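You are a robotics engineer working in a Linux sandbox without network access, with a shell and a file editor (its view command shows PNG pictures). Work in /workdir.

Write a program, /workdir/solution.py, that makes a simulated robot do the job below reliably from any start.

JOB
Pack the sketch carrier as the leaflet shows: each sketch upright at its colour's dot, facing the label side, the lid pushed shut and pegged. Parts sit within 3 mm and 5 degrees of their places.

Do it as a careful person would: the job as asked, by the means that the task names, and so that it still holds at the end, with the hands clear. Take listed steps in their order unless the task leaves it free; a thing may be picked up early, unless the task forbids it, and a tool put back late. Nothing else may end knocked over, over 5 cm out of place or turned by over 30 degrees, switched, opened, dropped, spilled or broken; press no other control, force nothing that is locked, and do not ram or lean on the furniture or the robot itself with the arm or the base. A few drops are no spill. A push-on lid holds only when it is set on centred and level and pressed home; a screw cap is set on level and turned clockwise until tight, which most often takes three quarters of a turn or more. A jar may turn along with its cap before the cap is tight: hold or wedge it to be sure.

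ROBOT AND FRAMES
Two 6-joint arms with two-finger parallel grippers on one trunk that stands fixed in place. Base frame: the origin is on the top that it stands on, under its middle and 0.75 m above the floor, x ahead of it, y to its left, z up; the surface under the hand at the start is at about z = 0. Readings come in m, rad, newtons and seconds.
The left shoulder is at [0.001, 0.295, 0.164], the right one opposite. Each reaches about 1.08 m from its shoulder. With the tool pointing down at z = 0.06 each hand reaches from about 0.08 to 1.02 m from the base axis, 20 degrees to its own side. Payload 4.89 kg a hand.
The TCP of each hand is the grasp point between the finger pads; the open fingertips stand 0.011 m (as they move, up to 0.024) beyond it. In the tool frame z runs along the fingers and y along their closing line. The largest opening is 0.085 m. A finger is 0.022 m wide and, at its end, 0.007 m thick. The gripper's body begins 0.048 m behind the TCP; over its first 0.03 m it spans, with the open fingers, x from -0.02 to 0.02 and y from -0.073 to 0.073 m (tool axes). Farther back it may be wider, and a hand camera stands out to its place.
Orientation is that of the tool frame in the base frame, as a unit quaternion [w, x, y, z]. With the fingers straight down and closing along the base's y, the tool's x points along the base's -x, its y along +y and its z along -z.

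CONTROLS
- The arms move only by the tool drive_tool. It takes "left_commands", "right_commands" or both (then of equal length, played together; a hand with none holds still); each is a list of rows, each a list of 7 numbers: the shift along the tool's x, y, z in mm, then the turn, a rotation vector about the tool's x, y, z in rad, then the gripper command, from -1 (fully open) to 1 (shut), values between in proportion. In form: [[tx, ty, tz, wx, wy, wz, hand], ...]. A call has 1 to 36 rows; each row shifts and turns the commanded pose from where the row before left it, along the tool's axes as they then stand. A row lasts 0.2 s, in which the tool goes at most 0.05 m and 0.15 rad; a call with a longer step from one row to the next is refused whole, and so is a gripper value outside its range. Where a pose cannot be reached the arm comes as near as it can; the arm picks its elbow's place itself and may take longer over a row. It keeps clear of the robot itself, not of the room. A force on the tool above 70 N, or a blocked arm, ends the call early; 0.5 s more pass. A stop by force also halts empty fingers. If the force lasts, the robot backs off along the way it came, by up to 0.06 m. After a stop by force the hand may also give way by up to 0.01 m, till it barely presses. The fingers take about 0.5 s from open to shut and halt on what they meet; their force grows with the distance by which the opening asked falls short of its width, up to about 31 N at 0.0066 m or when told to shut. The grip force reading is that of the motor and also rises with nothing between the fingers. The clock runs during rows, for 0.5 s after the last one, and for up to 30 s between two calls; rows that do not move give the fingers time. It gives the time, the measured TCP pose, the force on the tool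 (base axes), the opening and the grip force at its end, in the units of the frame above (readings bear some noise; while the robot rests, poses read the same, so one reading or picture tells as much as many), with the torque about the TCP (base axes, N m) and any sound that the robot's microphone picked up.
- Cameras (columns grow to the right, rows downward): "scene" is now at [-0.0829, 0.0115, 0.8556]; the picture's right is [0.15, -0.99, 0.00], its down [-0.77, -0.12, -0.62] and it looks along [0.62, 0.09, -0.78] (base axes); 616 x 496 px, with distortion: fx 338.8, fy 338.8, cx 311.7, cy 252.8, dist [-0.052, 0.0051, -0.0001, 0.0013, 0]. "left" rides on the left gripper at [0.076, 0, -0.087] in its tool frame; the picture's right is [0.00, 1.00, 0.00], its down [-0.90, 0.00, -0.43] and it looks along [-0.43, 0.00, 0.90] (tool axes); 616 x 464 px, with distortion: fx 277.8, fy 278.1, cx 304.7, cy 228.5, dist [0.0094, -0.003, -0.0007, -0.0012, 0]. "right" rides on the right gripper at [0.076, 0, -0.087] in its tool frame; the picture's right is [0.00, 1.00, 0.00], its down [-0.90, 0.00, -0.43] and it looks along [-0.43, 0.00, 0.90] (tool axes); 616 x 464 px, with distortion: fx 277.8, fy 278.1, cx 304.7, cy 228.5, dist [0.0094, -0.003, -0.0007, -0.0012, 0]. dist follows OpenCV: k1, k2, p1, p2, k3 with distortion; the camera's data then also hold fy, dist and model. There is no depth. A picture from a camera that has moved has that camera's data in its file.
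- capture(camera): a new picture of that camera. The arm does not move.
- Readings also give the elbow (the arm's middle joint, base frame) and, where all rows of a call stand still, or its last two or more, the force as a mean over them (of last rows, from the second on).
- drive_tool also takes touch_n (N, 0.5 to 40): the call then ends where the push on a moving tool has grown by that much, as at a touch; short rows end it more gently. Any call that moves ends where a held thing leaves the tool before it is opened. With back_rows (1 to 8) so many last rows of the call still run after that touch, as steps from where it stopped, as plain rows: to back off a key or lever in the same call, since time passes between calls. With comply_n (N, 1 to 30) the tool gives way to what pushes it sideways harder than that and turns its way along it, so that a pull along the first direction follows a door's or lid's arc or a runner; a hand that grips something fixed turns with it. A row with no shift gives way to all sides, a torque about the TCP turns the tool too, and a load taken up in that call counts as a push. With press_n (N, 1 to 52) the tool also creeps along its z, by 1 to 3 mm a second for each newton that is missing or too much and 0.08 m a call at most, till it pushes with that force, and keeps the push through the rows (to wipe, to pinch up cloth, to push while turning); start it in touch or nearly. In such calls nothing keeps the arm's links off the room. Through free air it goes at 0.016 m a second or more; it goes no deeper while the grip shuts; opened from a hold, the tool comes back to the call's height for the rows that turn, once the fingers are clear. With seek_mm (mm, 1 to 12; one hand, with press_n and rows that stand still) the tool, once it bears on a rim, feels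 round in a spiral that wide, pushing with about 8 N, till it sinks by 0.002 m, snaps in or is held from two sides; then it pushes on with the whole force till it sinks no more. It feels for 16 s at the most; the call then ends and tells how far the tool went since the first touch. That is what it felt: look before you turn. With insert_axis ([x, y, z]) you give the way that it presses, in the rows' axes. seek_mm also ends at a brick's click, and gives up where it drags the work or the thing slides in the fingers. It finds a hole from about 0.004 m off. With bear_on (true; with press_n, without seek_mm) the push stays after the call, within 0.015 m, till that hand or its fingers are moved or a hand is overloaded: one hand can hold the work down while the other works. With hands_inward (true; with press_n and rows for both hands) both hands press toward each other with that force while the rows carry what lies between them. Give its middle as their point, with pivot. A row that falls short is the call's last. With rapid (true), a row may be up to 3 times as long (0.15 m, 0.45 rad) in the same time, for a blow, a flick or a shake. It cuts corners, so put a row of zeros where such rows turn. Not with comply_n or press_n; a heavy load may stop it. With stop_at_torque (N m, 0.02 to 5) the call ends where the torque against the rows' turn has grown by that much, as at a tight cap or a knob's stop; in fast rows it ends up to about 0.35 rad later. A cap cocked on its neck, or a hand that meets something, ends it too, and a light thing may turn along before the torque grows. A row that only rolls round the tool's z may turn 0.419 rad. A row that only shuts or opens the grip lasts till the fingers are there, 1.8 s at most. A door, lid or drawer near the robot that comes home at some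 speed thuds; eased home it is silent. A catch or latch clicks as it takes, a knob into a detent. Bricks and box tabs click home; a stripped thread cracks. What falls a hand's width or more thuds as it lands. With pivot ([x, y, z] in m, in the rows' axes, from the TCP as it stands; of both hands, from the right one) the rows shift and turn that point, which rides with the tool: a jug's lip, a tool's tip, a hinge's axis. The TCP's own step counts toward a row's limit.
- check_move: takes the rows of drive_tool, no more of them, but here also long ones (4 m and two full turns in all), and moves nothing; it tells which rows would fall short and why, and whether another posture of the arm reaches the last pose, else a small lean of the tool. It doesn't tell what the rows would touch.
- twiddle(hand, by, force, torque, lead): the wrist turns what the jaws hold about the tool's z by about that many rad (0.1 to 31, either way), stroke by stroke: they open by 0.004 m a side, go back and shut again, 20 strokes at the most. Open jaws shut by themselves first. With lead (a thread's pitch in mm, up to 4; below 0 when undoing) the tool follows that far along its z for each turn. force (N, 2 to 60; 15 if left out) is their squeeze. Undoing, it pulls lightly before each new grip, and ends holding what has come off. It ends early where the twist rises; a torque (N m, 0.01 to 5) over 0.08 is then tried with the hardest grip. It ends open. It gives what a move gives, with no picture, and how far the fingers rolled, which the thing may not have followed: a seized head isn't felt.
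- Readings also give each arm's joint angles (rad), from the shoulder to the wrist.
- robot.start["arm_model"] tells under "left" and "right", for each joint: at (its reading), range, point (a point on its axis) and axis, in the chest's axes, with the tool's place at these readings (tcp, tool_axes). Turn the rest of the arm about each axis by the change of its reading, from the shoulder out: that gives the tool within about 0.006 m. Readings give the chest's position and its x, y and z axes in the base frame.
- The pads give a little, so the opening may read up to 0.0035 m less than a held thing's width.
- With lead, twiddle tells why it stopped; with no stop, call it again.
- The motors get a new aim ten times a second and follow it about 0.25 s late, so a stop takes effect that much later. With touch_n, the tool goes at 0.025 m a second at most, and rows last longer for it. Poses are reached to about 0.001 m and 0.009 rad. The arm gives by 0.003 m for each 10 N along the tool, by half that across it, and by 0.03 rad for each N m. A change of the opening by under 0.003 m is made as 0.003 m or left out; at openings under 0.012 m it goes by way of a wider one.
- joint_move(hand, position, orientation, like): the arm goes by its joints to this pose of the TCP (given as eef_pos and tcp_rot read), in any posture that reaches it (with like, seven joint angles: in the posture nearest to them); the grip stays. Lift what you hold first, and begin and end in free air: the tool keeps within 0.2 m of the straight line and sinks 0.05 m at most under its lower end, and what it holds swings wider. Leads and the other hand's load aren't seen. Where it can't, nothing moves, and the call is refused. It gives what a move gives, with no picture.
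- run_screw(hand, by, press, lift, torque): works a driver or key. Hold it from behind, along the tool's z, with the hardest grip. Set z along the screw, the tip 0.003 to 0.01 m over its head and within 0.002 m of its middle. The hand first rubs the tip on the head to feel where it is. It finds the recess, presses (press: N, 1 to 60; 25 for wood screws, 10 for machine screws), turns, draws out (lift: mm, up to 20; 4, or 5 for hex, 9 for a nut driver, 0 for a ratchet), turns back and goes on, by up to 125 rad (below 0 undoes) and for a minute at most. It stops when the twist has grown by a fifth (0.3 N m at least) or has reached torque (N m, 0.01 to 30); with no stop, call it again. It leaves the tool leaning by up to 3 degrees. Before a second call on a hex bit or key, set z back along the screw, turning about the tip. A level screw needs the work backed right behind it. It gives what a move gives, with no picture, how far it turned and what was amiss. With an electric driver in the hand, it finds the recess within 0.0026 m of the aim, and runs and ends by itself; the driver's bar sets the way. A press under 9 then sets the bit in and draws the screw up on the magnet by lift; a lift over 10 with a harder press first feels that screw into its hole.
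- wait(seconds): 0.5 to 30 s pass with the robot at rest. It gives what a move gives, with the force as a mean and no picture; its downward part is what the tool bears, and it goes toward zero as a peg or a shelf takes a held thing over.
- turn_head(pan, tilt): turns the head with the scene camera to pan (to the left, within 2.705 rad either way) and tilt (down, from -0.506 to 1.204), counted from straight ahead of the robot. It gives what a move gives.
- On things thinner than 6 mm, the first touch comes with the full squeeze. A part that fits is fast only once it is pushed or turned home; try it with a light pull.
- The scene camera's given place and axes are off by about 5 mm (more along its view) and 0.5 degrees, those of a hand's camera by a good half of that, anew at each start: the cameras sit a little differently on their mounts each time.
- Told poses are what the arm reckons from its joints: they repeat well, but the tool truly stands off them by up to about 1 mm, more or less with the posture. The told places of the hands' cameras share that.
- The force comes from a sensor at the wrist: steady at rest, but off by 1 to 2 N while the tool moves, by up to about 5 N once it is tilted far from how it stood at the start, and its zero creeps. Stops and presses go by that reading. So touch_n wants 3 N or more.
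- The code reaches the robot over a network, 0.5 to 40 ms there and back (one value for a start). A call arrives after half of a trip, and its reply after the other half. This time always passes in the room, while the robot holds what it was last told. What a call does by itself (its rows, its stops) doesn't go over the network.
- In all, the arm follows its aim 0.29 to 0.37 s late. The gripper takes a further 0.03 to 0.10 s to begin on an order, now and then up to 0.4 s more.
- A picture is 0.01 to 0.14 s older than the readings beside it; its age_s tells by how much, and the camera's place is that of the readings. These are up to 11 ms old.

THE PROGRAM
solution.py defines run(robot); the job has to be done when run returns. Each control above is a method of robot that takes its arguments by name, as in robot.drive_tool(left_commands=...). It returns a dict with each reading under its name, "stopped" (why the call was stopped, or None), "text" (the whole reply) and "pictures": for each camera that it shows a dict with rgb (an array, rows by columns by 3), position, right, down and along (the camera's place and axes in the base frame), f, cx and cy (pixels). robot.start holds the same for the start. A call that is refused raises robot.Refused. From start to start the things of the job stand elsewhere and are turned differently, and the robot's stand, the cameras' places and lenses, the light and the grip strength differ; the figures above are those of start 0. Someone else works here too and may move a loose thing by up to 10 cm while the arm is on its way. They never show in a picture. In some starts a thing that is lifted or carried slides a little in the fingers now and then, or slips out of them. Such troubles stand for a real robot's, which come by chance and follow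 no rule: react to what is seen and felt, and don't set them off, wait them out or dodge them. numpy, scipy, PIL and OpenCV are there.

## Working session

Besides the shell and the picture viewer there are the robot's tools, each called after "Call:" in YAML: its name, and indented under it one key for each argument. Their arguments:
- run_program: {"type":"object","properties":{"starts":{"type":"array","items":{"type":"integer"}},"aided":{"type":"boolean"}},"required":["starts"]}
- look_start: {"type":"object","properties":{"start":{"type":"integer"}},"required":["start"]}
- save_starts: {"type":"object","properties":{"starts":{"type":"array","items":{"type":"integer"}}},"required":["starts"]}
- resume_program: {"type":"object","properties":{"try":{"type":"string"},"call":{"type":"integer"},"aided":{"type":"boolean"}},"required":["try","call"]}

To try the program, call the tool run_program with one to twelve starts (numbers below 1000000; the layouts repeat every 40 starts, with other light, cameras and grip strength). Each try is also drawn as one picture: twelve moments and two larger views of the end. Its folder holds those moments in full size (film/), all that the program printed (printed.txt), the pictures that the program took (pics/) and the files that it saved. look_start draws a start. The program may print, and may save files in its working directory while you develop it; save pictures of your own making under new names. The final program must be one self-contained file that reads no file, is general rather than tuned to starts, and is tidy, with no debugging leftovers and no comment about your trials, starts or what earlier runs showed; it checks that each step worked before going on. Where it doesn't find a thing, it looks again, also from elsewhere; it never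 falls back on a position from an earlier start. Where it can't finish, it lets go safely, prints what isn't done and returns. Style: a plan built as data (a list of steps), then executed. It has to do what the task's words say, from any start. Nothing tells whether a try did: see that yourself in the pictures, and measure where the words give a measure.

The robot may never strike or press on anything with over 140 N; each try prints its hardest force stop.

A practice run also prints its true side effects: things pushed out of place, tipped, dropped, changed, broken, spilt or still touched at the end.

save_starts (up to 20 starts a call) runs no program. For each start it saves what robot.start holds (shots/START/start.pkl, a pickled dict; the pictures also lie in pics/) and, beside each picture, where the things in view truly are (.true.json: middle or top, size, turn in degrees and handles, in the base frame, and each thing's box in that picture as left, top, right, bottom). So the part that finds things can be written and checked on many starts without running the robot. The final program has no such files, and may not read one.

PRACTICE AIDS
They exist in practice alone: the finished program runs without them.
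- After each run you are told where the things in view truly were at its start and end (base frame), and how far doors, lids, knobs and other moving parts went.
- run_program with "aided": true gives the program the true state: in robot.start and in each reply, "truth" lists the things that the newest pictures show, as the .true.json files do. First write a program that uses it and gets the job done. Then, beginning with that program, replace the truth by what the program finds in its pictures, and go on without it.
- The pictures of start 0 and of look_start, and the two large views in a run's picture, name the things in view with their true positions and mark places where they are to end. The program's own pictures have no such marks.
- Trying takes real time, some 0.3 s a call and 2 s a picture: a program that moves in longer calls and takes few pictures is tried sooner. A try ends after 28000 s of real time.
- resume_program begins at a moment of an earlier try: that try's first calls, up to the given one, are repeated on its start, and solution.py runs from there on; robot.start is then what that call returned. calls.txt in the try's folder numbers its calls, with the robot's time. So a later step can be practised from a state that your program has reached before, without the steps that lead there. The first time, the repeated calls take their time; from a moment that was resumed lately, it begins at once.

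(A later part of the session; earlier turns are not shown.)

```bash
cd /workdir; ls; ls dev runs; cat dev/cam.py; cat dev/lib1.py; cat dev/aided1_run.py
```

```text
dev
pics
runs
shots
solution.py
start0
dev:
aided1.py
aided1_run.py
cam.py
g1.py
g2.py
lib0.py
lib1.py
m.png
m2.png
mont.py
tab.py

runs:
002_start1
004_start0
005_start0
006_start0
007_start0
008_start0
009_start0
010_start0
011_start1
011_start10
011_start12
011_start2
011_start21
011_start3
011_start6
011_start8
import numpy as np, cv2, pickle, json
def load(f):
    if f.endswith('.pkl'): p=pickle.load(open(f,'rb'))
    else:
        p=json.load(open(f[:-4]+'.json')); p['rgb']=cv2.imread(f)[:,:,::-1].copy()
    for k in ('position','right','down','along','dist'): p[k]=np.array(p[k],float)
    return p
def axes(p): return np.array([p['right'],p['down'],p['along']])
def proj(p,X):
    X=np.asarray(X,float); c=(X-p['position'])@axes(p).T
    x,y=c[...,0]/c[...,2],c[...,1]/c[...,2]; k1,k2,p1,p2,k3=p['dist']; r=x*x+y*y
    d=1+k1*r+k2*r*r+k3*r**3
    return np.stack([p['f']*(x*d+2*p1*x*y+p2*(r+2*x*x))+p['cx'],p['fy']*(y*d+p1*(r+2*y*y)+2*p2*x*y)+p['cy']],-1)
def ray(p,uv):
    K=np.array([[p['f'],0,p['cx']],[0,p['fy'],p['cy']],[0,0,1]])
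    n=cv2.undistortPoints(np.array(uv,float).reshape(-1,1,2),K,p['dist']).reshape(-1,2)
    d=np.c_[n,np.ones(len(n))]@axes(p); return d/np.linalg.norm(d,axis=1)[:,None]
def plane(p,uv,z,ax=2):
    d=ray(p,uv); return p['position']+d*((z-p['position'][ax])/d[:,ax])[:,None]
def tri(obs):
    A=np.zeros((3,3));b=np.zeros(3)
    for p,uv in obs:
        d=ray(p,uv)[0]; M=np.eye(3)-np.outer(d,d); A+=M; b+=M@p['position']
    X=np.linalg.solve(A,b); return X,[np.round(proj(p,X)-uv,2) for p,uv in obs]
def ortho(p,o,ex,ey,ur,vr,res=0.0002,grid=0.01):
    u=np.arange(ur[0],ur[1],res); v=np.arange(vr[0],vr[1],res)
    X=np.array(o)+u[None,:,None]*np.array(ex)+v[:,None,None]*np.array(ey)
    m=proj(p,X).astype(np.float32)
    im=cv2.remap(p['rgb'][:,:,::-1].copy(),m[...,0],m[...,1],cv2.INTER_CUBIC)
    if grid:
        ov=im.copy()
        for g in np.arange(np.ceil(ur[0]/grid),ur[1]/grid):
            x=int(round((g*grid-ur[0])/res)); cv2.line(ov,(x,0),(x,im.shape[0]),(255,255,0),1); cv2.putText(im,'%d'%round(g*grid*1000),(x+2,12),0,0.4,(0,255,0),1);cv2.putText(ov,'%d'%round(g*grid*1000),(x+2,12),0,0.4,(0,255,0),1)
        for g in np.arange(np.ceil(vr[0]/grid),vr[1]/grid):
            y=int(round((g*grid-vr[0])/res)); cv2.line(ov,(0,y),(im.shape[1],y),(255,255,0),1); cv2.putText(im,'%d'%round(g*grid*1000),(2,y-2),0,0.4,(0,255,0),1);cv2.putText(ov,'%d'%round(g*grid*1000),(2,y-2),0,0.4,(0,255,0),1)
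        im=cv2.addWeighted(im,0.7,ov,0.3,0)
    return im
import numpy as np, cv2, pickle, time
np.set_printoptions(suppress=True)
from scipy.spatial.transform import Rotation as Rot
def Rq(q): return Rot.from_quat([q[1],q[2],q[3],q[0]]).as_matrix()
DOWN=np.diag([-1.,1,-1])
def Rz(a): return Rot.from_euler('z',a,degrees=True).as_matrix()
def Ry(a): return Rot.from_euler('y',a,degrees=True).as_matrix()
def Rx(a): return Rot.from_euler('x',a,degrees=True).as_matrix()
CAM=np.array([0.076,0,-0.087])
def G(w): return float(np.clip(1-2*w/0.085,-1,1))
class B:
    def __init__(s,robot):
        s.r=robot; s.last=robot.start; s.g={'left':-1,'right':-1}; s.aim={}
        s.cmd={h:s.pose(h) for h in s.g}
    def pose(s,h): return np.array(s.last[h+'_eef_pos']),Rq(s.last[h+'_tcp_rot'])
    def rows(s,h,p,R,g,step=0.04,turn=0.13):
        p0,R0=s.cmd[h]
        w=Rot.from_matrix(R0.T@R).as_rotvec()
        n=max(1,int(np.ceil(max(np.linalg.norm(p-p0)/step,np.linalg.norm(w)/turn))))
        out=[];Rc=R0
        for i in range(n):
            out.append([*(Rc.T@(p-p0)/n*1000),*(w/n),g]); Rc=Rc@Rot.from_rotvec(w/n).as_matrix()
        s.cmd[h]=(p,R)
        return [[float(v) for v in r] for r in out]
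    def go(s,h,p=None,R=None,g=None,step=0.04,still=0,tag='',sync=False,**k):
        p=np.array(s.cmd[h][0] if p is None else p,float)
        if R is None: R=s.aim.get(h,s.cmd[h][1]) if np.linalg.norm(p-s.cmd[h][0])>0 else s.cmd[h][1]
        else: s.aim[h]=R
        if g is not None: s.g[h]=g
        p0=s.cmd[h][0]
        rows=s.rows(h,p,R,s.g[h],step)+[[0,0,0,0,0,0,s.g[h]]]*still
        while rows:
            s.last=s.r.drive_tool(**{h+'_commands':rows[:36]},**k); rows=rows[36:]
            if s.last['stopped']: break
        q,Q=s.pose(h)
        if s.last['stopped'] or sync: s.cmd[h]=(q,Q)
        elif np.linalg.norm(p-p0)>0.015 and not k: s.cmd[h]=(p+0.5*(q-p),Rot.from_rotvec(0.3*Rot.from_matrix(Q@R.T).as_rotvec()).as_matrix()@R)
        print(tag,h[0],np.round(p*1000,1),'e',np.round((q-p)*1000,1),'r',np.round(np.degrees(Rot.from_matrix(Q@R.T).as_rotvec()),1),'F',s.last[h+'_ft_force'],s.last[h+'_wrist_torque'],'gap',s.last[h+'_finger_gap'],s.last[h+'_grasp_force'],(s.last['stopped'] or '').replace('the force on the tool changed by as much as was asked; the commanded pose now lies on the row\'s line, as far along as the tool got','TOUCH'),'t',s.last['clock'],{k:v for k,v in s.last.items() if 'sound' in k or 'heard' in k} or '')
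        return s.last
    def snap(s,c,name):
        r=s.r.capture(camera=c); p=r['pictures'][c]
        p=dict(p); p['rgb']=np.array(p['rgb'])
        if c!='scene': p['tcp']=s.last.get(c+'_eef_pos'); p['rot']=s.last.get(c+'_tcp_rot')
        p['truth']=r.get('truth'); s.truth={t['name']:t for t in p['truth'] or []}
        pickle.dump(p,open(name+'.pkl','wb')); cv2.imwrite(name+'.png',p['rgb'][:,:,::-1]); return p
    def look(s,h,target,yaw,pitch,dist,name):
        R=Rz(yaw)@Ry(-(pitch-25.55))@DOWN
        along=R@np.array([-0.4313,0,0.9022])
        s.go(h,np.array(target)-along*dist-R@CAM,R,still=1)
        return s.snap(h,name)
    def tr(s,*names):
        print('   TRUTH',[(n,s.truth[n]['centre'],s.truth[n].get('yaw'),s.truth[n].get('tilt')) for n in names if n in s.truth])
    def turn(s,h,p,y0,y1,**k):
        if abs(y1-y0)>120: s.go(h,(s.cmd[h][0]+p)/2,Rz((y0+y1)/2)@DOWN)
        return s.go(h,p,Rz(y1)@DOWN,**k)
def run(robot):
    b=B(robot)
    T={t['name']:t for t in robot.start['truth']}
    C=np.array(T['sketch carrier']['centre'])*[1,1,0]
    R=Rz(-90)@DOWN
    park={'left':C+[0,0.42,0.3],'right':C+[0,-0.36,0.3]}
    b.go('right',[0.5,-0.4,0.38],DOWN)
    b.go('left',[0.52,0.05,0.42],DOWN,still=1); b.snap('left','over'); b.snap('scene','over_s'); T.update(b.truth)
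    for h in ('left','right'):
        P=C+[0,0.04,0.2]
        b.go(h,P+[0,0,0.1],Rz(90)@DOWN,still=1); b.snap(h,f'cal_{h}_0')
        for i,(y,t,dz) in enumerate([(90,0,0),(0,0,0),(-90,0,0),(-90,25,0),(-90,-20,0),(-90,0,0.1)]):
            b.go(h,P+[0,0,dz],Rz(y)@Ry(t)@DOWN,still=2); b.snap(h,f'cal_{h}_{i+1}')
        b.go(h,park[h],R)
    for col,dx in [('pink',50),('yellow',30),('blue',10),('green',-10),('orange',-30),('purple',-50)]:
        n=col+' sea sketch'
        S=np.array(T[n]['centre'])*[1,1,0]+[0.0005,0,0]
        h='left' if S[1]>C[1] else 'right'
        b.go(h,S+[0.03,0,0.19],R,g=G(0.04),still=1,tag=col); b.snap(h,col+'_a')
        b.tr(n)
        b.go(h,S+[0,0,0.15])
        b.go(h,S+[0,0,0.109],step=0.02)
        b.go(h,g=1,still=2,tag='grip')
        b.go(h,S+[0,0,0.24],step=0.025,tag='lift')
        D=C+[dx/1000,-0.0065,0]
        b.go(h,D+[0,0.003,0.235],still=1); b.snap(h,col+'_c')
        b.tr(n,'sketch carrier')
        if b.last[h+'_finger_gap']<0.001: print('LOST',col); b.go(h,park[h]); b.snap('scene',col+'_lost'); b.tr(n); continue
        C=np.array(b.truth['sketch carrier']['centre'])*[1,1,0]
        t=np.array(b.truth[n]['centre'])-b.pose(h)[0]-[0,0,-0.053]
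        print('   INHAND',np.round(t*1000,1),b.truth[n]['tilt'])
        if np.abs(t).max()<0.0012: t*=0
        D=C+[dx/1000,-0.0065,0]-t
        b.go(h,D+[0,0.003,0.098+0.1155],step=0.01,touch_n=5,tag='low')
        b.go(h,D+[0,-0.001,0.098+0.1155],step=0.002,tag='wall')
        b.go(h,D+[0,-0.001,0.098+0.1],step=0.003,touch_n=5,tag='in')
        b.go(h,D+[0,0,0.098+0.01],step=0.005,touch_n=6,tag='down')
        b.go(h,g=G(0.005),still=1,tag='open'); b.go(h,g=G(0.0082),tag='open')
        b.go(h,D+[0,0,0.2],step=0.02,tag='up',still=1); b.snap(h,col+'_e')
        b.tr(n,'sketch carrier'); C=np.array(b.truth['sketch carrier']['centre'])*[1,1,0]
        b.go(h,park[h])
    h='left'
    L=T['sliding lid']
    b.go(h,np.array(L['centre'])*[1,1,0]+[0,0,0.2],R,g=-1,still=1); b.snap(h,'lid_0'); b.tr('sliding lid'); L=b.truth['sliding lid']
    a=(L['yaw']-90+180)%360-180; fin=0
    if a>140: a-=360
    P=np.array(L['centre'])*[1,1,0]+Rz(a)@[0,0.02,0]
    b.turn(h,P+[0,0,0.13],-90,a,g=G(0.04),still=1); b.snap(h,'lid_a')
    b.go(h,P+[0,0,0.042],step=0.02)
    b.go(h,g=1,still=2,tag='grip'); b.snap(h,'lid_b')
    b.go(h,P+[0,0,0.16],step=0.025,tag='lift')
    H=lambda lead,z: C+[0,lead+0.0925,z+0.031]
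    b.turn(h,H(0.066,0.125),a,0,still=1); b.snap(h,'lid_c'); b.tr('sliding lid','sketch carrier')
    print('   LIDINHAND',np.round((np.array(b.truth['sliding lid']['centre'])-b.pose(h)[0]-[0,-0.02,-0.019])*1000,1),b.truth['sliding lid']['yaw'],b.truth['sliding lid']['tilt'],b.last[h+'_finger_gap']) if 'sliding lid' in b.truth else 0
    RB=Rz(-90)@Ry(45)@DOWN
    b.go('right',C+[0,-0.16,0.16],RB,g=-1)
    b.go('right',C+[0,-0.11,0.085],RB,still=1); b.snap('right','back_a')
    b.go('right',C+[0,-0.0945,0.085],RB,step=0.003,touch_n=3,still=1,tag='back'); b.snap('right','back_b'); b.tr('sketch carrier')
    b.go(h,H(0.066,0.1112),step=0.003,touch_n=4)
    for y in (0.055,0.045,0.02,-0.02,-0.06,-0.078):
        b.go(h,H(y,0.1108),step=0.004,touch_n=12,tag='slide'); print('      R',b.last['right_ft_force'])
        if b.last['stopped']: break
    b.snap(h,'lid_d'); b.tr('sliding lid','sketch carrier')
    b.go(h,g=G(0.04),still=2,tag='open')
    b.go('right',C+[0,-0.16,0.16],RB)
    b.go(h,b.cmd[h][0]+[0,0,0.08],still=1); b.snap(h,'lid_e'); b.tr('sliding lid','sketch carrier'); b.go(h,park[h],R)
    C=np.array(b.truth['sketch carrier']['centre'])*[1,1,0]
    h='right'
    b.go(h,C+[0.1,-0.1,0.25],R,g=-1,still=1); b.snap(h,'peg_0'); b.tr('locking peg'); T.update(b.truth)
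    P=np.array(T['locking peg']['centre'])*[1,1,0]
    d=(P-C)[:2]; yaw=0 if 0 else -90
    near=d[0]<0.15 and d[1]>-0.11
    RP=Rz(90)@DOWN if not near else Rz(90)@DOWN
    RP=Rz(0)@Ry(25)@DOWN if near else Rz(90)@DOWN
    back=-RP[:,2]
    head=P+[0,0,0.035]
    b.go(h,head+back*0.13,RP,g=G(0.035),still=1); b.snap(h,'peg_a')
    b.go(h,head+back*0.017,step=0.005,touch_n=5,still=1); b.snap(h,'peg_b')
    b.go(h,g=1,still=2,tag='grip')
    b.go(h,head+back*0.017+[0,0,0.15],step=0.025,tag='lift')
    Hh=C+[0,0.0655,0.024]
    b.go(h,Hh+back*0.017+[0,0,0.16]); b.go(h,Hh+back*0.017+[0,0,0.125],still=1); b.snap(h,'peg_c'); b.tr('locking peg','sketch carrier')
    print('   PEGINHAND',np.round((np.array(b.truth['locking peg']['centre'])-b.pose(h)[0]+back*0.017+[0,0,0.008])*1000,1),b.truth['locking peg']['tilt'],b.last[h+'_finger_gap']) if 'locking peg' in b.truth else 0
    b.go(h,Hh+back*0.017+[0,0,0.095],step=0.002,touch_n=5,tag='peg'); b.snap(h,'peg_d'); b.tr('locking peg')
    b.go(h,g=G(0.03),still=2)
    b.go(h,b.cmd[h][0]+back*0.07,still=1); b.snap(h,'peg_e'); b.tr('locking peg')
    b.go(h,park[h],R)
```

```bash
cd /workdir; cat runs/011_start10/printed.txt | cut -c1-260 | head -150
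```

```text
 r [ 500. -400.  380.] e [-0.3  0.3  0.3] r [ 0.1 -0.1  0. ] F [0.6, -0.5, 0.6] [0.06, 0.11, -0.02] gap 0.0851 0.0  t 1.5 
 l [520.  50. 420.] e [-0.4  0.2  0. ] r [-0.1  0.   0.2] F [0.1, 0.0, 0.0] [0.0, 0.01, 0.0] gap 0.0851 0.1  t 3.0 
 l [565.  46. 300.] e [-0.2  0.1  0.7] r [ 0.2 -0.3  0.2] F [0.0, 0.2, 0.2] [-0.04, 0.0, 0.01] gap 0.0851 0.0  t 6.6 
 l [565.  46. 200.] e [0.4 0.2 0.4] r [ 0.1 -0.2  0.1] F [0.5, -0.1, 0.3] [0.0, 0.08, 0.0] gap 0.0851 0.1  t 8.4 
 l [565.  46. 200.] e [ 0.2 -0.1  0.2] r [-0.2  0.   0.1] F [0.1, 0.1, -0.2] [0.0, 0.02, 0.01] gap 0.0851 0.0  t 12.1 
 l [565.  46. 200.] e [ 0.1 -0.2 -0.1] r [-0.1  0.2 -0.1] F [0.3, -0.4, -0.1] [0.07, 0.05, 0.0] gap 0.0851 0.1  t 15.8 
 l [565.  46. 200.] e [0.4 0.2 0.9] r [-0.2  0.2 -0. ] F [-1.4, 1.2, 1.1] [-0.22, -0.19, -0.06] gap 0.0851 0.0  t 17.8 
 l [565.  46. 200.] e [0.  0.  0.8] r [-0.3  0.1 -0.2] F [1.4, -1.0, -1.3] [0.06, 0.18, -0.09] gap 0.0851 0.0  t 20.3 
 l [565.  46. 300.] e [-0.1  0.5  0.3] r [-0.2 -0.  -0. ] F [-0.3, 0.3, -0.2] [-0.04, -0.04, -0.01] gap 0.0851 0.1  t 22.0 
 l [565. 426. 300.] e [-0.3  0.5 -0.6] r [-0.4 -0.1 -0. ] F [0.1, -0.4, -0.4] [0.07, 0.0, 0.01] gap 0.0851 0.1  t 24.8 
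 r [565.  46. 300.] e [ 0.1  0.6 -0.6] r [-0.3  0.2 -0.2] F [0.0, -1.3, 0.6] [0.19, -0.01, 0.01] gap 0.0851 0.0  t 28.2 
 r [565.  46. 200.] e [-0.2 -0.3 -0.2] r [ 0.2 -0.1 -0.2] F [0.0, -0.7, 1.0] [0.11, 0.0, 0.01] gap 0.0851 0.1  t 30.0 
 r [565.  46. 200.] e [-0.2 -0.4 -0.4] r [-0.1  0.   0. ] F [-0.3, -0.3, 0.3] [0.05, -0.04, 0.01] gap 0.0851 0.1  t 33.7 
 r [565.  46. 200.] e [-0.2 -0.5 -0.6] r [-0.1  0.1  0.2] F [-0.2, -0.4, 1.4] [0.05, -0.04, 0.01] gap 0.0851 0.0  t 37.5 
 r [565.  46. 200.] e [ 0.3 -0.6  0.2] r [-0.3  0.2  0.1] F [1.1, 0.9, 1.6] [-0.23, 0.15, 0.09] gap 0.0851 0.1  t 39.4 
 r [565.  46. 200.] e [ 0.4 -0.4 -0.1] r [ 0.1 -0.1  0.1] F [-1.0, -1.3, -0.3] [0.17, -0.15, 0.04] gap 0.0851 0.0  t 41.9 
 r [565.  46. 300.] e [ 0.5 -0.5 -0.5] r [0.2 0.  0.1] F [0.3, -0.5, 0.6] [0.08, 0.02, -0.01] gap 0.0851 0.2  t 43.7 
 r [ 565. -354.  300.] e [ 0.6 -0.9  0. ] r [0.3 0.  0.1] F [-0.1, -0.2, 0.2] [0.02, 0.0, 0.0] gap 0.0851 0.2  t 46.4 
pink r [ 641.5 -220.   190. ] e [ 0.1 -0.1 -0.3] r [-0.1  0.2  0.2] F [-0.6, -0.2, 0.8] [0.05, -0.1, 0.01] gap 0.04 0.0  t 48.3 
   TRUTH [('pink sea sketch', [0.611, -0.22, 0.056], 90.0, 2)]
 r [ 611.5 -220.   150. ] e [-0.1 -0.1 -0.2] r [-0.   0.2  0.2] F [0.4, -0.3, 1.8] [0.05, 0.06, 0.02] gap 0.04 0.1  t 49.5 
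 r [ 611.5 -220.   109. ] e [ 0.2 -0.2  0.5] r [ 0.  -0.2  0.1] F [-0.8, 0.1, 0.7] [-0.01, -0.11, 0.01] gap 0.04 0.1  t 50.8 
grip r [ 611.6 -220.1  109.2] e [-0.2 -0.1  0.1] r [ 0.  0. -0.] F [-1.9, 0.1, 0.3] [-0.03, 0.03, -0.01] gap 0.0029 20.8  t 52.2 
lift r [ 611.5 -220.   240. ] e [-0.3 -0.1  0.5] r [ 0.  -0.2  0.1] F [-0.3, -0.1, 0.0] [0.04, -0.03, 0.0] gap 0.0029 21.3  t 54.1 
 r [615.    2.5 235. ] e [ 0.1  0.6 -1.1] r [ 0.  -0.2  0.1] F [0.6, -1.0, -0.4] [0.14, 0.07, 0.0] gap 0.0029 21.8  t 56.2 
   TRUTH [('pink sea sketch', [0.615, 0.003, 0.18], 90.0, 0), ('sketch carrier', [0.565, 0.006, 0.065], 90.0, 0)]
   INHAND [-0.1 -0.1 -0.9] 0
low r [615.    2.5 213.5] e [ 0.2 -0.6 -0.2] r [ 0.  -0.2  0.1] F [-0.3, 0.2, 1.0] [-0.03, -0.05, 0.02] gap 0.0029 21.4  t 57.8 
wall r [615.   -1.5 213.5] e [ 0.4 -0.  -0.3] r [ 0.2 -0.2 -0. ] F [-0.7, 1.0, 0.5] [0.14, -0.06, 0.0] gap 0.0029 20.8  t 58.9 
in r [615.   -1.5 198. ] e [ 0.  -0.3 -0.8] r [ 0.  -0.2  0.2] F [-0.5, 0.0, 1.0] [0.11, -0.08, 0.02] gap 0.0029 20.7  t 60.8 
down r [615.   -0.5 108. ] e [ 0.4 -0.3  7.1] r [ 0.  -0.2  0.2] F [-0.4, 0.6, 2.0] [-0.08, -0.07, 0.01] gap 0.0029 20.9 stopped in row 19 (right hand): TOUCH t 65.3 
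open r [615.4  -0.8 115.1] e [-0.1  0.  -0.1] r [0. 0. 0.] F [-0.6, 0.4, 1.0] [-0.07, -0.09, 0.01] gap 0.0048 0.1  t 66.3 
open r [615.4  -0.8 115.1] e [ 0.   0.  -0.1] r [-0.2  0.5 -0.2] F [-0.6, 0.1, 1.1] [-0.02, -0.09, 0.01] gap 0.008 0.0  t 67.2 
up r [615.   -0.5 200. ] e [0.1 0.7 0.1] r [-0.2  0.3  0.2] F [-0.4, -0.7, 0.3] [0.11, -0.05, -0.01] gap 0.008 0.0  t 69.1 
   TRUTH [('pink sea sketch', [0.615, 0.0, 0.062], 90.0, 0), ('sketch carrier', [0.565, 0.006, 0.065], 90.0, 0)]
 r [ 565. -354.  300.] e [-1.7  0.4  1. ] r [0.1 0.2 0.2] F [0.4, -0.4, 0.8] [0.05, 0.08, 0.0] gap 0.008 0.0  t 71.9 
yellow l [531.5 355.  190. ] e [-0.2 -0.6 -0.3] r [-0.2 -0.  -0. ] F [-0.4, 0.3, 0.2] [-0.03, -0.05, 0.0] gap 0.0403 0.0  t 73.6 
   TRUTH [('yellow sea sketch', [0.501, 0.355, 0.056], 90.0, 2)]
 l [501.5 355.  150. ] e [-0.1 -0.1  0.1] r [-0.2 -0.2 -0. ] F [-0.1, 0.0, 0.2] [0.01, -0.02, 0.0] gap 0.0403 0.0  t 74.7 
 l [501.5 355.  109. ] e [0.1 0.  0.1] r [-0.2 -0.  -0. ] F [0.1, -0.2, 0.3] [0.03, 0.02, 0.01] gap 0.0403 0.1  t 76.0 
grip l [501.6 355.  109. ] e [-0.2  0.  -0.1] r [-0.2  0.2 -0. ] F [-1.5, 0.0, 0.6] [-0.01, 0.17, 0.05] gap 0.0032 20.9  t 77.7 
lift l [501.5 355.  240. ] e [  0.3  -0.3 -23.4] r [-0.2 -0.1 -0. ] F [0.0, -0.2, -0.2] [0.02, 0.01, -0.02] gap 0.0 18.6 stopped in row 6 (left hand): the held thing left the tool; the commanded pose is now the measured one t 79.3 
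 l [595.    2.5 235. ] e [ 0.   0.2 -0.8] r [-0.   0.2 -0. ] F [-0.4, 0.2, 0.3] [-0.04, -0.06, 0.0] gap 0.0 18.5  t 82.2 
   TRUTH [('yellow sea sketch', [0.432, 0.357, 0.011], 94.0, 102), ('sketch carrier', [0.565, 0.006, 0.065], 90.0, 0)]
LOST yellow
 l [565. 426. 300.] e [-0.2  0.8  0. ] r [-0.4 -0.1 -0. ] F [0.5, -0.4, -0.2] [0.06, 0.08, -0.01] gap 0.0 18.6  t 85.1 
   TRUTH [('yellow sea sketch', [0.432, 0.357, 0.011], 94.0, 102)]
blue r [ 531.5 -220.   190. ] e [-1.3  1.   0.7] r [-0.1  0.2  0.2] F [0.0, -0.5, 1.0] [0.06, 0.0, 0.01] gap 0.04 0.1  t 87.0 
   TRUTH [('blue sea sketch', [0.501, -0.22, 0.056], 90.0, 2)]
 r [ 501.5 -220.   150. ] e [-0.7 -0.2  0.4] r [-0.1  0.2  0.2] F [-0.2, -0.6, 0.5] [0.1, -0.03, 0.02] gap 0.04 0.0  t 88.2 
 r [ 501.5 -220.   109. ] e [-0.5  0.3  0. ] r [-0.1  0.4  0.1] F [0.2, -0.7, 1.8] [0.08, 0.03, 0.02] gap 0.04 0.2  t 89.5 
grip r [ 501.2 -219.8  109. ] e [-0.2  0.1  0.1] r [-0.1  0.3 -0. ] F [-0.1, -0.4, 1.6] [0.03, 0.0, 0.01] gap 0.0029 21.4  t 91.0 
lift r [ 501.5 -220.   240. ] e [-0.4  0.5 -0.6] r [-0.   0.2  0.2] F [-0.3, -0.2, 0.8] [0.02, -0.05, 0.0] gap 0.0029 20.9  t 92.8 
 r [575.    2.5 235. ] e [ 0.3 -0.3  0. ] r [-0.   0.2  0.2] F [-0.1, -0.2, 0.8] [0.03, -0.03, 0.0] gap 0.0029 20.8  t 94.9 
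   TRUTH [('blue sea sketch', [0.575, 0.002, 0.181], 90.0, 0), ('sketch carrier', [0.565, 0.006, 0.065], 90.0, 0)]
   INHAND [-0.3 -0.2 -1. ] 0
low r [575.    2.5 213.5] e [ 0.4 -0.3 -0.1] r [-0.   0.2  0.2] F [-0.7, -0.6, 0.9] [0.07, -0.11, 0.01] gap 0.0029 21.3  t 96.5 
wall r [575.   -1.5 213.5] e [ 0.7  0.1 -0.4] r [-0.   0.2  0.2] F [-0.3, 0.1, 0.5] [0.0, -0.05, 0.02] gap 0.0029 20.7  t 97.6 
in r [575.   -1.5 198. ] e [ 1.  -0.3 14.7] r [-0.1  0.2  0.2] F [-0.3, 0.0, 0.9] [0.0, -0.04, 0.01] gap 0.0029 20.9 stopped in row 3 (right hand): TOUCH t 98.8 
down r [575.   -0.5 108. ] e [  0.7  -1.3 103.3] r [0.2 0.  0.2] F [0.1, -0.7, 0.0] [0.09, 0.02, 0.0] gap 0.0029 21.2 stopped in row 3 (right hand): TOUCH t 99.9 
open r [575.7  -1.8 211.3] e [0.1 0.1 0.2] r [-0.   0.  -0.6] F [-0.2, -0.6, 0.7] [0.08, -0.03, 0.01] gap 0.0048 0.2  t 101.0 
open r [575.7  -1.8 211.3] e [0.1 0.1 0.1] r [-0.   0.  -0.6] F [0.0, -0.7, 0.5] [0.09, 0.0, -0.01] gap 0.008 0.1  t 102.6 
up r [575.   -0.5 200. ] e [-0.4 -0.1  0.2] r [-0.3 -0.  -0.3] F [0.1, -0.7, 1.2] [0.09, 0.0, 0.02] gap 0.008 0.0  t 103.7 
   TRUTH [('blue sea sketch', [0.575, 0.008, 0.126], 90.0, 35), ('sketch carrier', [0.565, 0.006, 0.065], 90.0, 0)]
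 r [ 565. -354.  300.] e [-3.  -0.2  1.4] r [-0.1 -0.1 -0.4] F [0.3, 0.2, 0.8] [-0.05, 0.04, -0.01] gap 0.008 0.0  t 106.4 
green l [641.5 355.  190. ] e [-0.1 -0.1  0.4] r [ 0.2  0.  -0.1] F [-0.2, 0.4, 0.5] [-0.06, -0.02, -0.01] gap 0.04 0.1  t 108.1 
   TRUTH [('green sea sketch', [0.611, 0.355, 0.056], 90.0, 2)]
 l [611.5 355.  150. ] e [-0.4  0.5 -0.3] r [ 0.  -0.2 -0. ] F [0.6, 0.3, 0.8] [-0.04, 0.08, 0.0] gap 0.04 0.0  t 109.2 
 l [611.5 355.  109. ] e [-0.1 -0.1  0.2] r [ 0.   0.  -0.1] F [-0.4, -0.1, 0.8] [0.02, -0.06, 0.02] gap 0.04 0.0  t 110.5 
grip l [611.4 355.  109.1] e [-0.4  0.   0.1] r [0.  0.2 0. ] F [-1.1, -0.2, 1.0] [0.04, 0.13, 0.06] gap 0.0032 21.3  t 112.2 
lift l [611.5 355.  240. ] e [-0.2 -0.1 -0.5] r [ 0.   0.  -0.1] F [-0.2, 0.0, -0.5] [0.0, -0.02, -0.02] gap 0.0029 20.8  t 114.1 
 l [555.    2.5 235. ] e [-0.3 -0.8  1.4] r [ 0.6 -0.1 -0. ] F [0.4, 3.7, 3.6] [0.22, 0.0, 0.02] gap 0.0029 20.5  t 116.8 
   TRUTH [('green sea sketch', [0.556, 0.009, 0.184], 90.0, 12), ('sketch carrier', [0.552, -0.104, 0.065], 90.0, 0)]
   INHAND [1.3 7.3 0.6] 12
low l [ 540.7 -114.8  212.9] e [ 11.8 104.6  19.6] r [ 0.2 -0.1 -0. ] F [-0.1, 3.4, 2.6] [0.03, 0.01, -0.01] gap 0.0029 21.1 stopped in row 3 (left hand): TOUCH t 118.3 
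wall l [ 540.7 -118.8  212.9] e [ 1.8  3.6 14.5] r [ 0.2 -0.4 -0.2] F [-2.5, 11.2, 23.9] [0.1, 0.05, -0.11] gap 0.0029 20.7  t 130.9 
in l [ 540.7 -118.8  197.4] e [ 1.2  3.  30.6] r [ 0.2  0.  -0.2] F [-0.7, 2.6, 2.2] [-0.05, 0.02, -0.02] gap 0.0029 21.2 stopped in row 3 (left hand): TOUCH t 132.0 
down l [ 540.7 -117.8  107.4] e [  1.1   2.5 120.2] r [ 0.2  0.  -0.2] F [-0.8, 2.1, 1.5] [0.0, 0.01, -0.01] gap 0.0032 21.2 stopped in row 3 (left hand): TOUCH t 133.0 
open l [ 541.8 -115.3  227.6] e [1.  0.1 0.6] r [0.1 0.1 0. ] F [-0.7, 2.1, 2.6] [0.07, 0.04, -0.02] gap 0.0051 0.4  t 134.1 {'heard': 'thud'}
open l [ 541.8 -115.3  227.6] e [ 0.9 -0.4  0.4] r [0.2 0.2 0. ] F [-0.7, 2.3, 2.7] [0.07, 0.06, -0.02] gap 0.0083 0.3  t 135.7 
up l [ 540.7 -117.8  199.4] e [ 1.2  1.2 11. ] r [-0.2 -0.9 -0.3] F [-2.4, 9.3, 24.0] [0.1, -0.14, -0.23] gap 0.0112 18.6  t 137.6 
   TRUTH [('green sea sketch', [0.463, 0.159, 0.012], -75.0, 90), ('sketch carrier', [0.553, -0.128, 0.094], 90.0, 28)]
 l [565. 426. 300.] e [ -10.9 -223.1  -44.5] r [-0.3  0.3  0.2] F [-0.3, -0.7, 0.4] [0.1, -0.04, 0.0] gap 0.008 0.0 stopped in row 9 (left hand): the held thing left the tool; the commanded pose is now the measured one t 140.0 
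orange r [ 751.5 -220.   190. ] e [-0.8 -0.1  0.5] r [-0.3 -0.  -0.3] F [-0.6, 0.1, 1.6] [-0.02, -0.1, 0.02] gap 0.04 0.1  t 142.3 
   TRUTH [('orange sea sketch', [0.721, -0.22, 0.056], 90.0, 2)]
 r [ 721.5 -220.   150. ] e [ 0.  -1.1  0.2] r [-0.3 -0.2 -0.3] F [0.0, -0.6, 1.1] [0.1, 0.01, 0.03] gap 0.04 0.0  t 143.4 
 r [ 721.5 -220.   109. ] e [-0.2 -0.2 -0.3] r [-0.3 -0.  -0.3] F [-0.8, 0.1, 1.2] [-0.03, -0.11, 0.02] gap 0.04 0.1  t 144.7 
grip r [ 721.4 -220.1  108.8] e [-0.3 -0.1 -0.1] r [-0.2  0.   0.2] F [-1.0, -0.2, 1.4] [0.01, -0.06, 0.01] gap 0.0029 20.7  t 146.4 
lift r [ 721.5 -220.   240. ] e [-0.8  0.  -0.1] r [0.2 0.  0.1] F [-0.8, -0.1, -0.4] [0.01, -0.11, 0.01] gap 0.0029 21.2  t 148.3 
 r [ 523.  -131.5  235. ] e [-0.3  0.2  0.5] r [-0.   0.2  0.2] F [0.2, 0.3, 0.5] [-0.03, 0.02, 0.01] gap 0.0029 21.4  t 150.4 
   TRUTH [('orange sea sketch', [0.523, -0.131, 0.182], 90.0, 0), ('sketch carrier', [0.554, -0.104, 0.065], 90.0, 0)]
   INHAND [ 0.3  0.3 -0.5] 0
low r [ 524.  -107.5  213.5] e [ 0.  -0.4  0.3] r [0.  0.  0.2] F [-0.8, -0.8, 1.1] [0.12, -0.13, 0.01] gap 0.0029 21.0  t 152.4 
wall r [ 524.  -111.5  213.5] e [0.4 0.5 0.3] r [0.2 0.1 0.1] F [0.8, 2.0, 1.2] [0.18, 0.15, 0.01] gap 0.0029 21.3  t 153.7 
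in r [ 524.  -111.5  198. ] e [0.5 0.4 0.3] r [0.1 0.1 0.2] F [0.9, 0.2, 1.4] [0.07, 0.14, 0.02] gap 0.0029 20.8  t 155.6 
down r [ 524.  -110.5  108. ] e [0.8 0.6 6.6] r [0.1 0.1 0.2] F [0.2, -0.8, 2.5] [0.11, 0.06, 0.0] gap 0.0029 21.1 stopped in row 19 (right hand): TOUCH t 160.1 
open r [ 524.8 -109.9  114.6] e [-0.1  0.  -0.1] r [0. 0. 0.] F [0.3, -0.8, 1.4] [0.11, 0.04, 0.02] gap 0.0048 0.1  t 161.2 
open r [ 524.8 -109.9  114.6] e [-0.1  0.  -0.1] r [0. 0. 0.] F [0.7, -0.7, 1.1] [0.1, 0.11, 0.02] gap 0.008 0.1  t 162.1 
up r [ 524.  -110.5  200. ] e [-0.5  0.6  0. ] r [0.  0.  0.2] F [0.0, 0.1, 1.0] [-0.01, 0.01, 0.01] gap 0.008 0.1  t 164.0 
   TRUTH [('orange sea sketch', [0.524, -0.11, 0.062], 90.0, 0), ('sketch carrier', [0.554, -0.104, 0.065], 90.0, 0)]
 r [ 565. -354.  300.] e [-1.7  0.1  0.2] r [ 0.  -0.2 -0.4] F [0.6, 0.3, 1.2] [-0.04, 0.09, 0.0] gap 0.008 0.1  t 166.1 
purple l [751.5 355.  190. ] e [-0.1  0.2  0.1] r [ 0.1  0.1 -0. ] F [-0.2, -0.3, 0.3] [0.04, -0.04, 0.01] gap 0.04 0.1  t 168.4 
   TRUTH [('purple sea sketch', [0.721, 0.355, 0.056], 90.0, 2)]
 l [721.5 355.  150. ] e [0.1 0.1 0.4] r [0.2 0.  0.2] F [0.1, -0.2, 0.5] [0.04, 0.02, 0.0] gap 0.04 0.1  t 169.6 
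 l [721.5 355.  109. ] e [0.2 0.4 0.2] r [ 0.2  0.  -0. ] F [-0.4, -0.4, 0.5] [0.05, -0.05, 0.01] gap 0.04 0.2  t 170.8 
grip l [721.6 355.2 109.1] e [-0.2  0.2  0. ] r [0.1 0.3 0.2] F [-1.7, 0.1, 0.7] [-0.01, 0.15, 0.05] gap 0.0032 21.5  t 172.3 
lift l [721.5 355.  240. ] e [0.  0.3 0.2] r [ 0.2  0.  -0. ] F [0.0, -0.1, -0.6] [0.02, -0.01, -0.01] gap 0.0029 21.5  t 174.2 
 l [ 504.  -107.5  235. ] e [-0.3  0.  -0.4] r [0.  0.  0.2] F [0.5, -0.1, -0.3] [0.02, 0.07, 0.0] gap 0.0029 20.7  t 177.7 
   TRUTH [('purple sea sketch', [0.505, -0.109, 0.181], 90.0, 0), ('sketch carrier', [0.554, -0.104, 0.065], 90.0, 0)]
   INHAND [ 1.3 -1.5 -0.6] 0
low l [ 502.7 -106.   214.1] e [-0.4 -0.1  0.1] r [0.  0.  0.2] F [-0.1, -0.2, 0.3] [0.03, -0.03, 0.01] gap 0.0029 21.0  t 179.3 
wall l [ 502.7 -110.   214.1] e [-0.1  0.2 -0.4] r [0.  0.  0.2] F [0.1, -0.4, -0.1] [0.07, 0.01, 0.02] gap 0.0029 21.2  t 180.6 
in l [ 502.7 -110.   198.6] e [-0.7  0.1 -0.4] r [0.  0.  0.2] F [0.3, -0.7, 0.0] [0.1, 0.06, 0.01] gap 0.0029 20.6  t 182.5 
down l [ 502.7 -109.   108.6] e [0.3 0.3 6.8] r [0.  0.  0.2] F [0.1, -0.6, 1.2] [0.04, 0.0, 0.02] gap 0.0029 20.7 stopped in row 19 (left hand): TOUCH t 187.0 
open l [ 503.  -108.7  115.4] e [0. 0. 0.] r [0. 0. 0.] F [0.1, -0.4, 0.3] [0.06, 0.01, 0.01] gap 0.0048 0.0  t 188.1 
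open l [ 503.  -108.7  115.4] e [-0.3  0.7 -0.4] r [ 0.   0.  -0.5] F [-0.2, -0.2, 0.4] [0.04, -0.03, 0.01] gap 0.008 0.0  t 189.7 
up l [ 502.7 -109.   200.6] e [-0.5  0.2 -0.6] r [ 0.   0.  -0.3] F [0.0, 0.0, 0.3] [0.01, 0.0, -0.01] gap 0.008 0.0  t 191.6 
   TRUTH [('purple sea sketch', [0.504, -0.11, 0.062], 90.0, 0), ('sketch carrier', [0.554, -0.104, 0.065], 90.0, 0)]
 l [565. 426. 300.] e [ 1.   0.1 -0.5] r [-0.3 -0.2 -0.3] F [-0.1, -0.6, -0.2] [0.09, -0.02, 0.0] gap 0.008 0.1  t 195.1 
 l [733. 111. 200.] e [ 0.6 -1.  -0.4] r [-0.1  0.1 -0.3] F [-0.1, -0.1, 0.4] [0.02, -0.01, 0.01] gap 0.0851 0.0  t 198.0 
   TRUTH [('sliding lid', [0.733, 0.11, 0.023], -90.0, 0)]
 l [733.  90. 130.] e [ 0.5  0.1 -1. ] r [-0.   0.1 -0.1] F [-0.2, -0.3, 0.7] [0.04, -0.02, 0.01] gap 0.0397 0.0  t 201.5 
 l [733.  90.  42.] e [ 0.5 -0.1  0. ] r [ 0.1 -0.2 -0.1] F [0.0, -0.2, 0.8] [0.02, 0.01, 0.0] gap 0.0397 0.1  t 203.3 
grip l [733.2  90.   42. ] e [ 0.2 -0.1  0. ] r [ 0.1 -0.2 -0.1] F [-0.6, -0.3, 1.1] [0.02, -0.03, 0.01] gap 0.0179 25.5  t 204.8 
lift l [733.  90. 160.] e [-0.1  0.   0.2] r [ 0.1 -0.2 -0.1] F [-0.3, -0.3, -1.4] [0.03, -0.04, -0.02] gap 0.0179 25.5  t 206.5 
 l [643.5  72.3 158. ] e [ 0.  -0.1 -0.7] r [ 0.2  0.  -0. ] F [0.4, -0.2, -1.1] [0.05, 0.03, 0.02] gap 0.0179 26.0  t 209.8 
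 l [554.   54.5 156. ] e [-0.2 -0.4  0. ] r [ 0.1 -0.1 -0.2] F [0.1, -0.1, -1.4] [0.03, 0.01, 0.01] gap 0.0179 25.9  t 213.3 
   TRUTH [('sliding lid', [0.556, 0.035, 0.13], 90.0, 0), ('sketch carrier', [0.554, -0.104, 0.065], 90.0, 0)]
   LIDINHAND [ 2.2  0.9 -7. ] 90.0 0 0.0179
 r [ 554. -264.  160.] e [ 0.3 -0.3  0.8] r [-0.3 -0.4 -0.3] F [2.2, 2.2, 0.7] [-0.32, 0.22, 0.27] gap 0.0851 0.1  t 215.4 
 r [ 554. -214.   85.] e [-0.5  0.7 -0.6] r [ 0.2 -0.1 -0.2] F [2.1, 2.1, 0.5] [-0.28, 0.22, 0.25] gap 0.0851 0.1  t 216.9 
back r [ 554.  -198.5   85. ] e [-0.8 -0.1 -0.6] r [ 0.2 -0.2 -0.2] F [1.6, 2.3, 0.1] [-0.27, 0.16, 0.21] gap 0.0851 0.1  t 219.0 
   TRUTH [('sketch carrier', [0.554, -0.104, 0.065], 90.0, 0)]
 l [554.   54.5 142.2] e [ 0.2 -0.3  4.7] r [-0.1  0.   0.2] F [-0.2, -0.3, -0.8] [0.06, -0.01, 0.01] gap 0.0179 26.0 stopped in row 5 (left hand): TOUCH t 220.8 
slide l [554.   43.5 141.8] e [0.2 1.  2. ] r [-0.5 -0.1 -0.1] F [-2.0, 2.7, 4.4] [-0.24, -0.06, -0.05] gap 0.0182 25.2  t 222.1 
      R [1.5, 1.9, 0.3]
slide l [554.   33.5 141.8] e [0.  5.5 2.3] r [0. 0. 0.] F [-0.7, -0.7, 2.9] [-0.02, -0.02, 0.0] gap 0.0182 25.8 stopped in row 3 (left hand): TOUCH t 223.5 
      R [1.5, 2.2, 0.3]
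   TRUTH [('sliding lid', [0.556, 0.019, 0.119], 90.0, 3), ('sketch carrier', [0.555, -0.104, 0.065], 90.0, 0)]
open l [554.   39.  144.1] e [-0.1  0.2 -2.2] r [0. 0. 0.] F [-0.1, 0.2, 0.0] [-0.03, 0.0, 0.02] gap 0.0403 0.1  t 225.0 
 r [ 554. -264.  160.] e [-1.2 -0.2 -1. ] r [ 0.2 -0.2 -0.3] F [1.3, 2.5, 0.4] [-0.3, 0.14, 0.18] gap 0.0851 0.0  t 226.3 
 l [554.   39.  224.1] e [-0.4  0.  -2.5] r [-0.1  0.   0. ] F [-0.1, -0.6, 0.0] [0.09, -0.01, 0.01] gap 0.0403 0.0  t 227.8 
   TRUTH [('sliding lid', [0.556, 0.019, 0.12], 90.0, 2), ('sketch carrier', [0.555, -0.104, 0.065], 90.0, 0)]
 l [565. 426. 300.] e [ 0.7  0.6 -1. ] r [-0.1 -0.2 -0.2] F [0.0, -0.3, -0.2] [0.06, -0.01, 0.0] gap 0.0403 0.0  t 231.1 
 r [ 655. -204.  250.] e [-0.6 -0.1 -0.2] r [ 0.2 -0.2 -0. ] F [-0.5, 0.1, 1.1] [-0.03, -0.08, 0.01] gap 0.0851 0.0  t 233.4 
   TRUTH []
 r [759.9 -26.  152.8] e [ -9.3 -17.6  12.6] r [-1.6 -2.6 -9.2] F [0.7, -0.4, 0.0] [0.04, 0.06, 0.03] gap 0.0352 0.1 stopped in row 14 (right hand): the arm was blocked (upper arm on something outside); the commanded pose is now the measured one t 236.7 
 r [712.2 -26.   50.4] e [1.  0.3 1. ] r [-0.1 -0.  -0.1] F [2.5, 0.8, 2.6] [-0.01, 0.11, 0.05] gap 0.0349 0.1  t 242.6 
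grip r [712.2 -26.   50.4] e [-0.1 -0.7 -0.2] r [-0.1 -0.  -0.1] F [0.7, -0.6, 0.1] [0.05, 0.03, 0.02] gap 0.016 25.9  t 244.2 
lift r [712.2 -26.  200.4] e [ 0.1  0.  -0.3] r [-0.1 -0.  -0.1] F [1.5, -1.0, -0.5] [0.1, 0.18, -0.02] gap 0.016 26.0  t 246.1 
```

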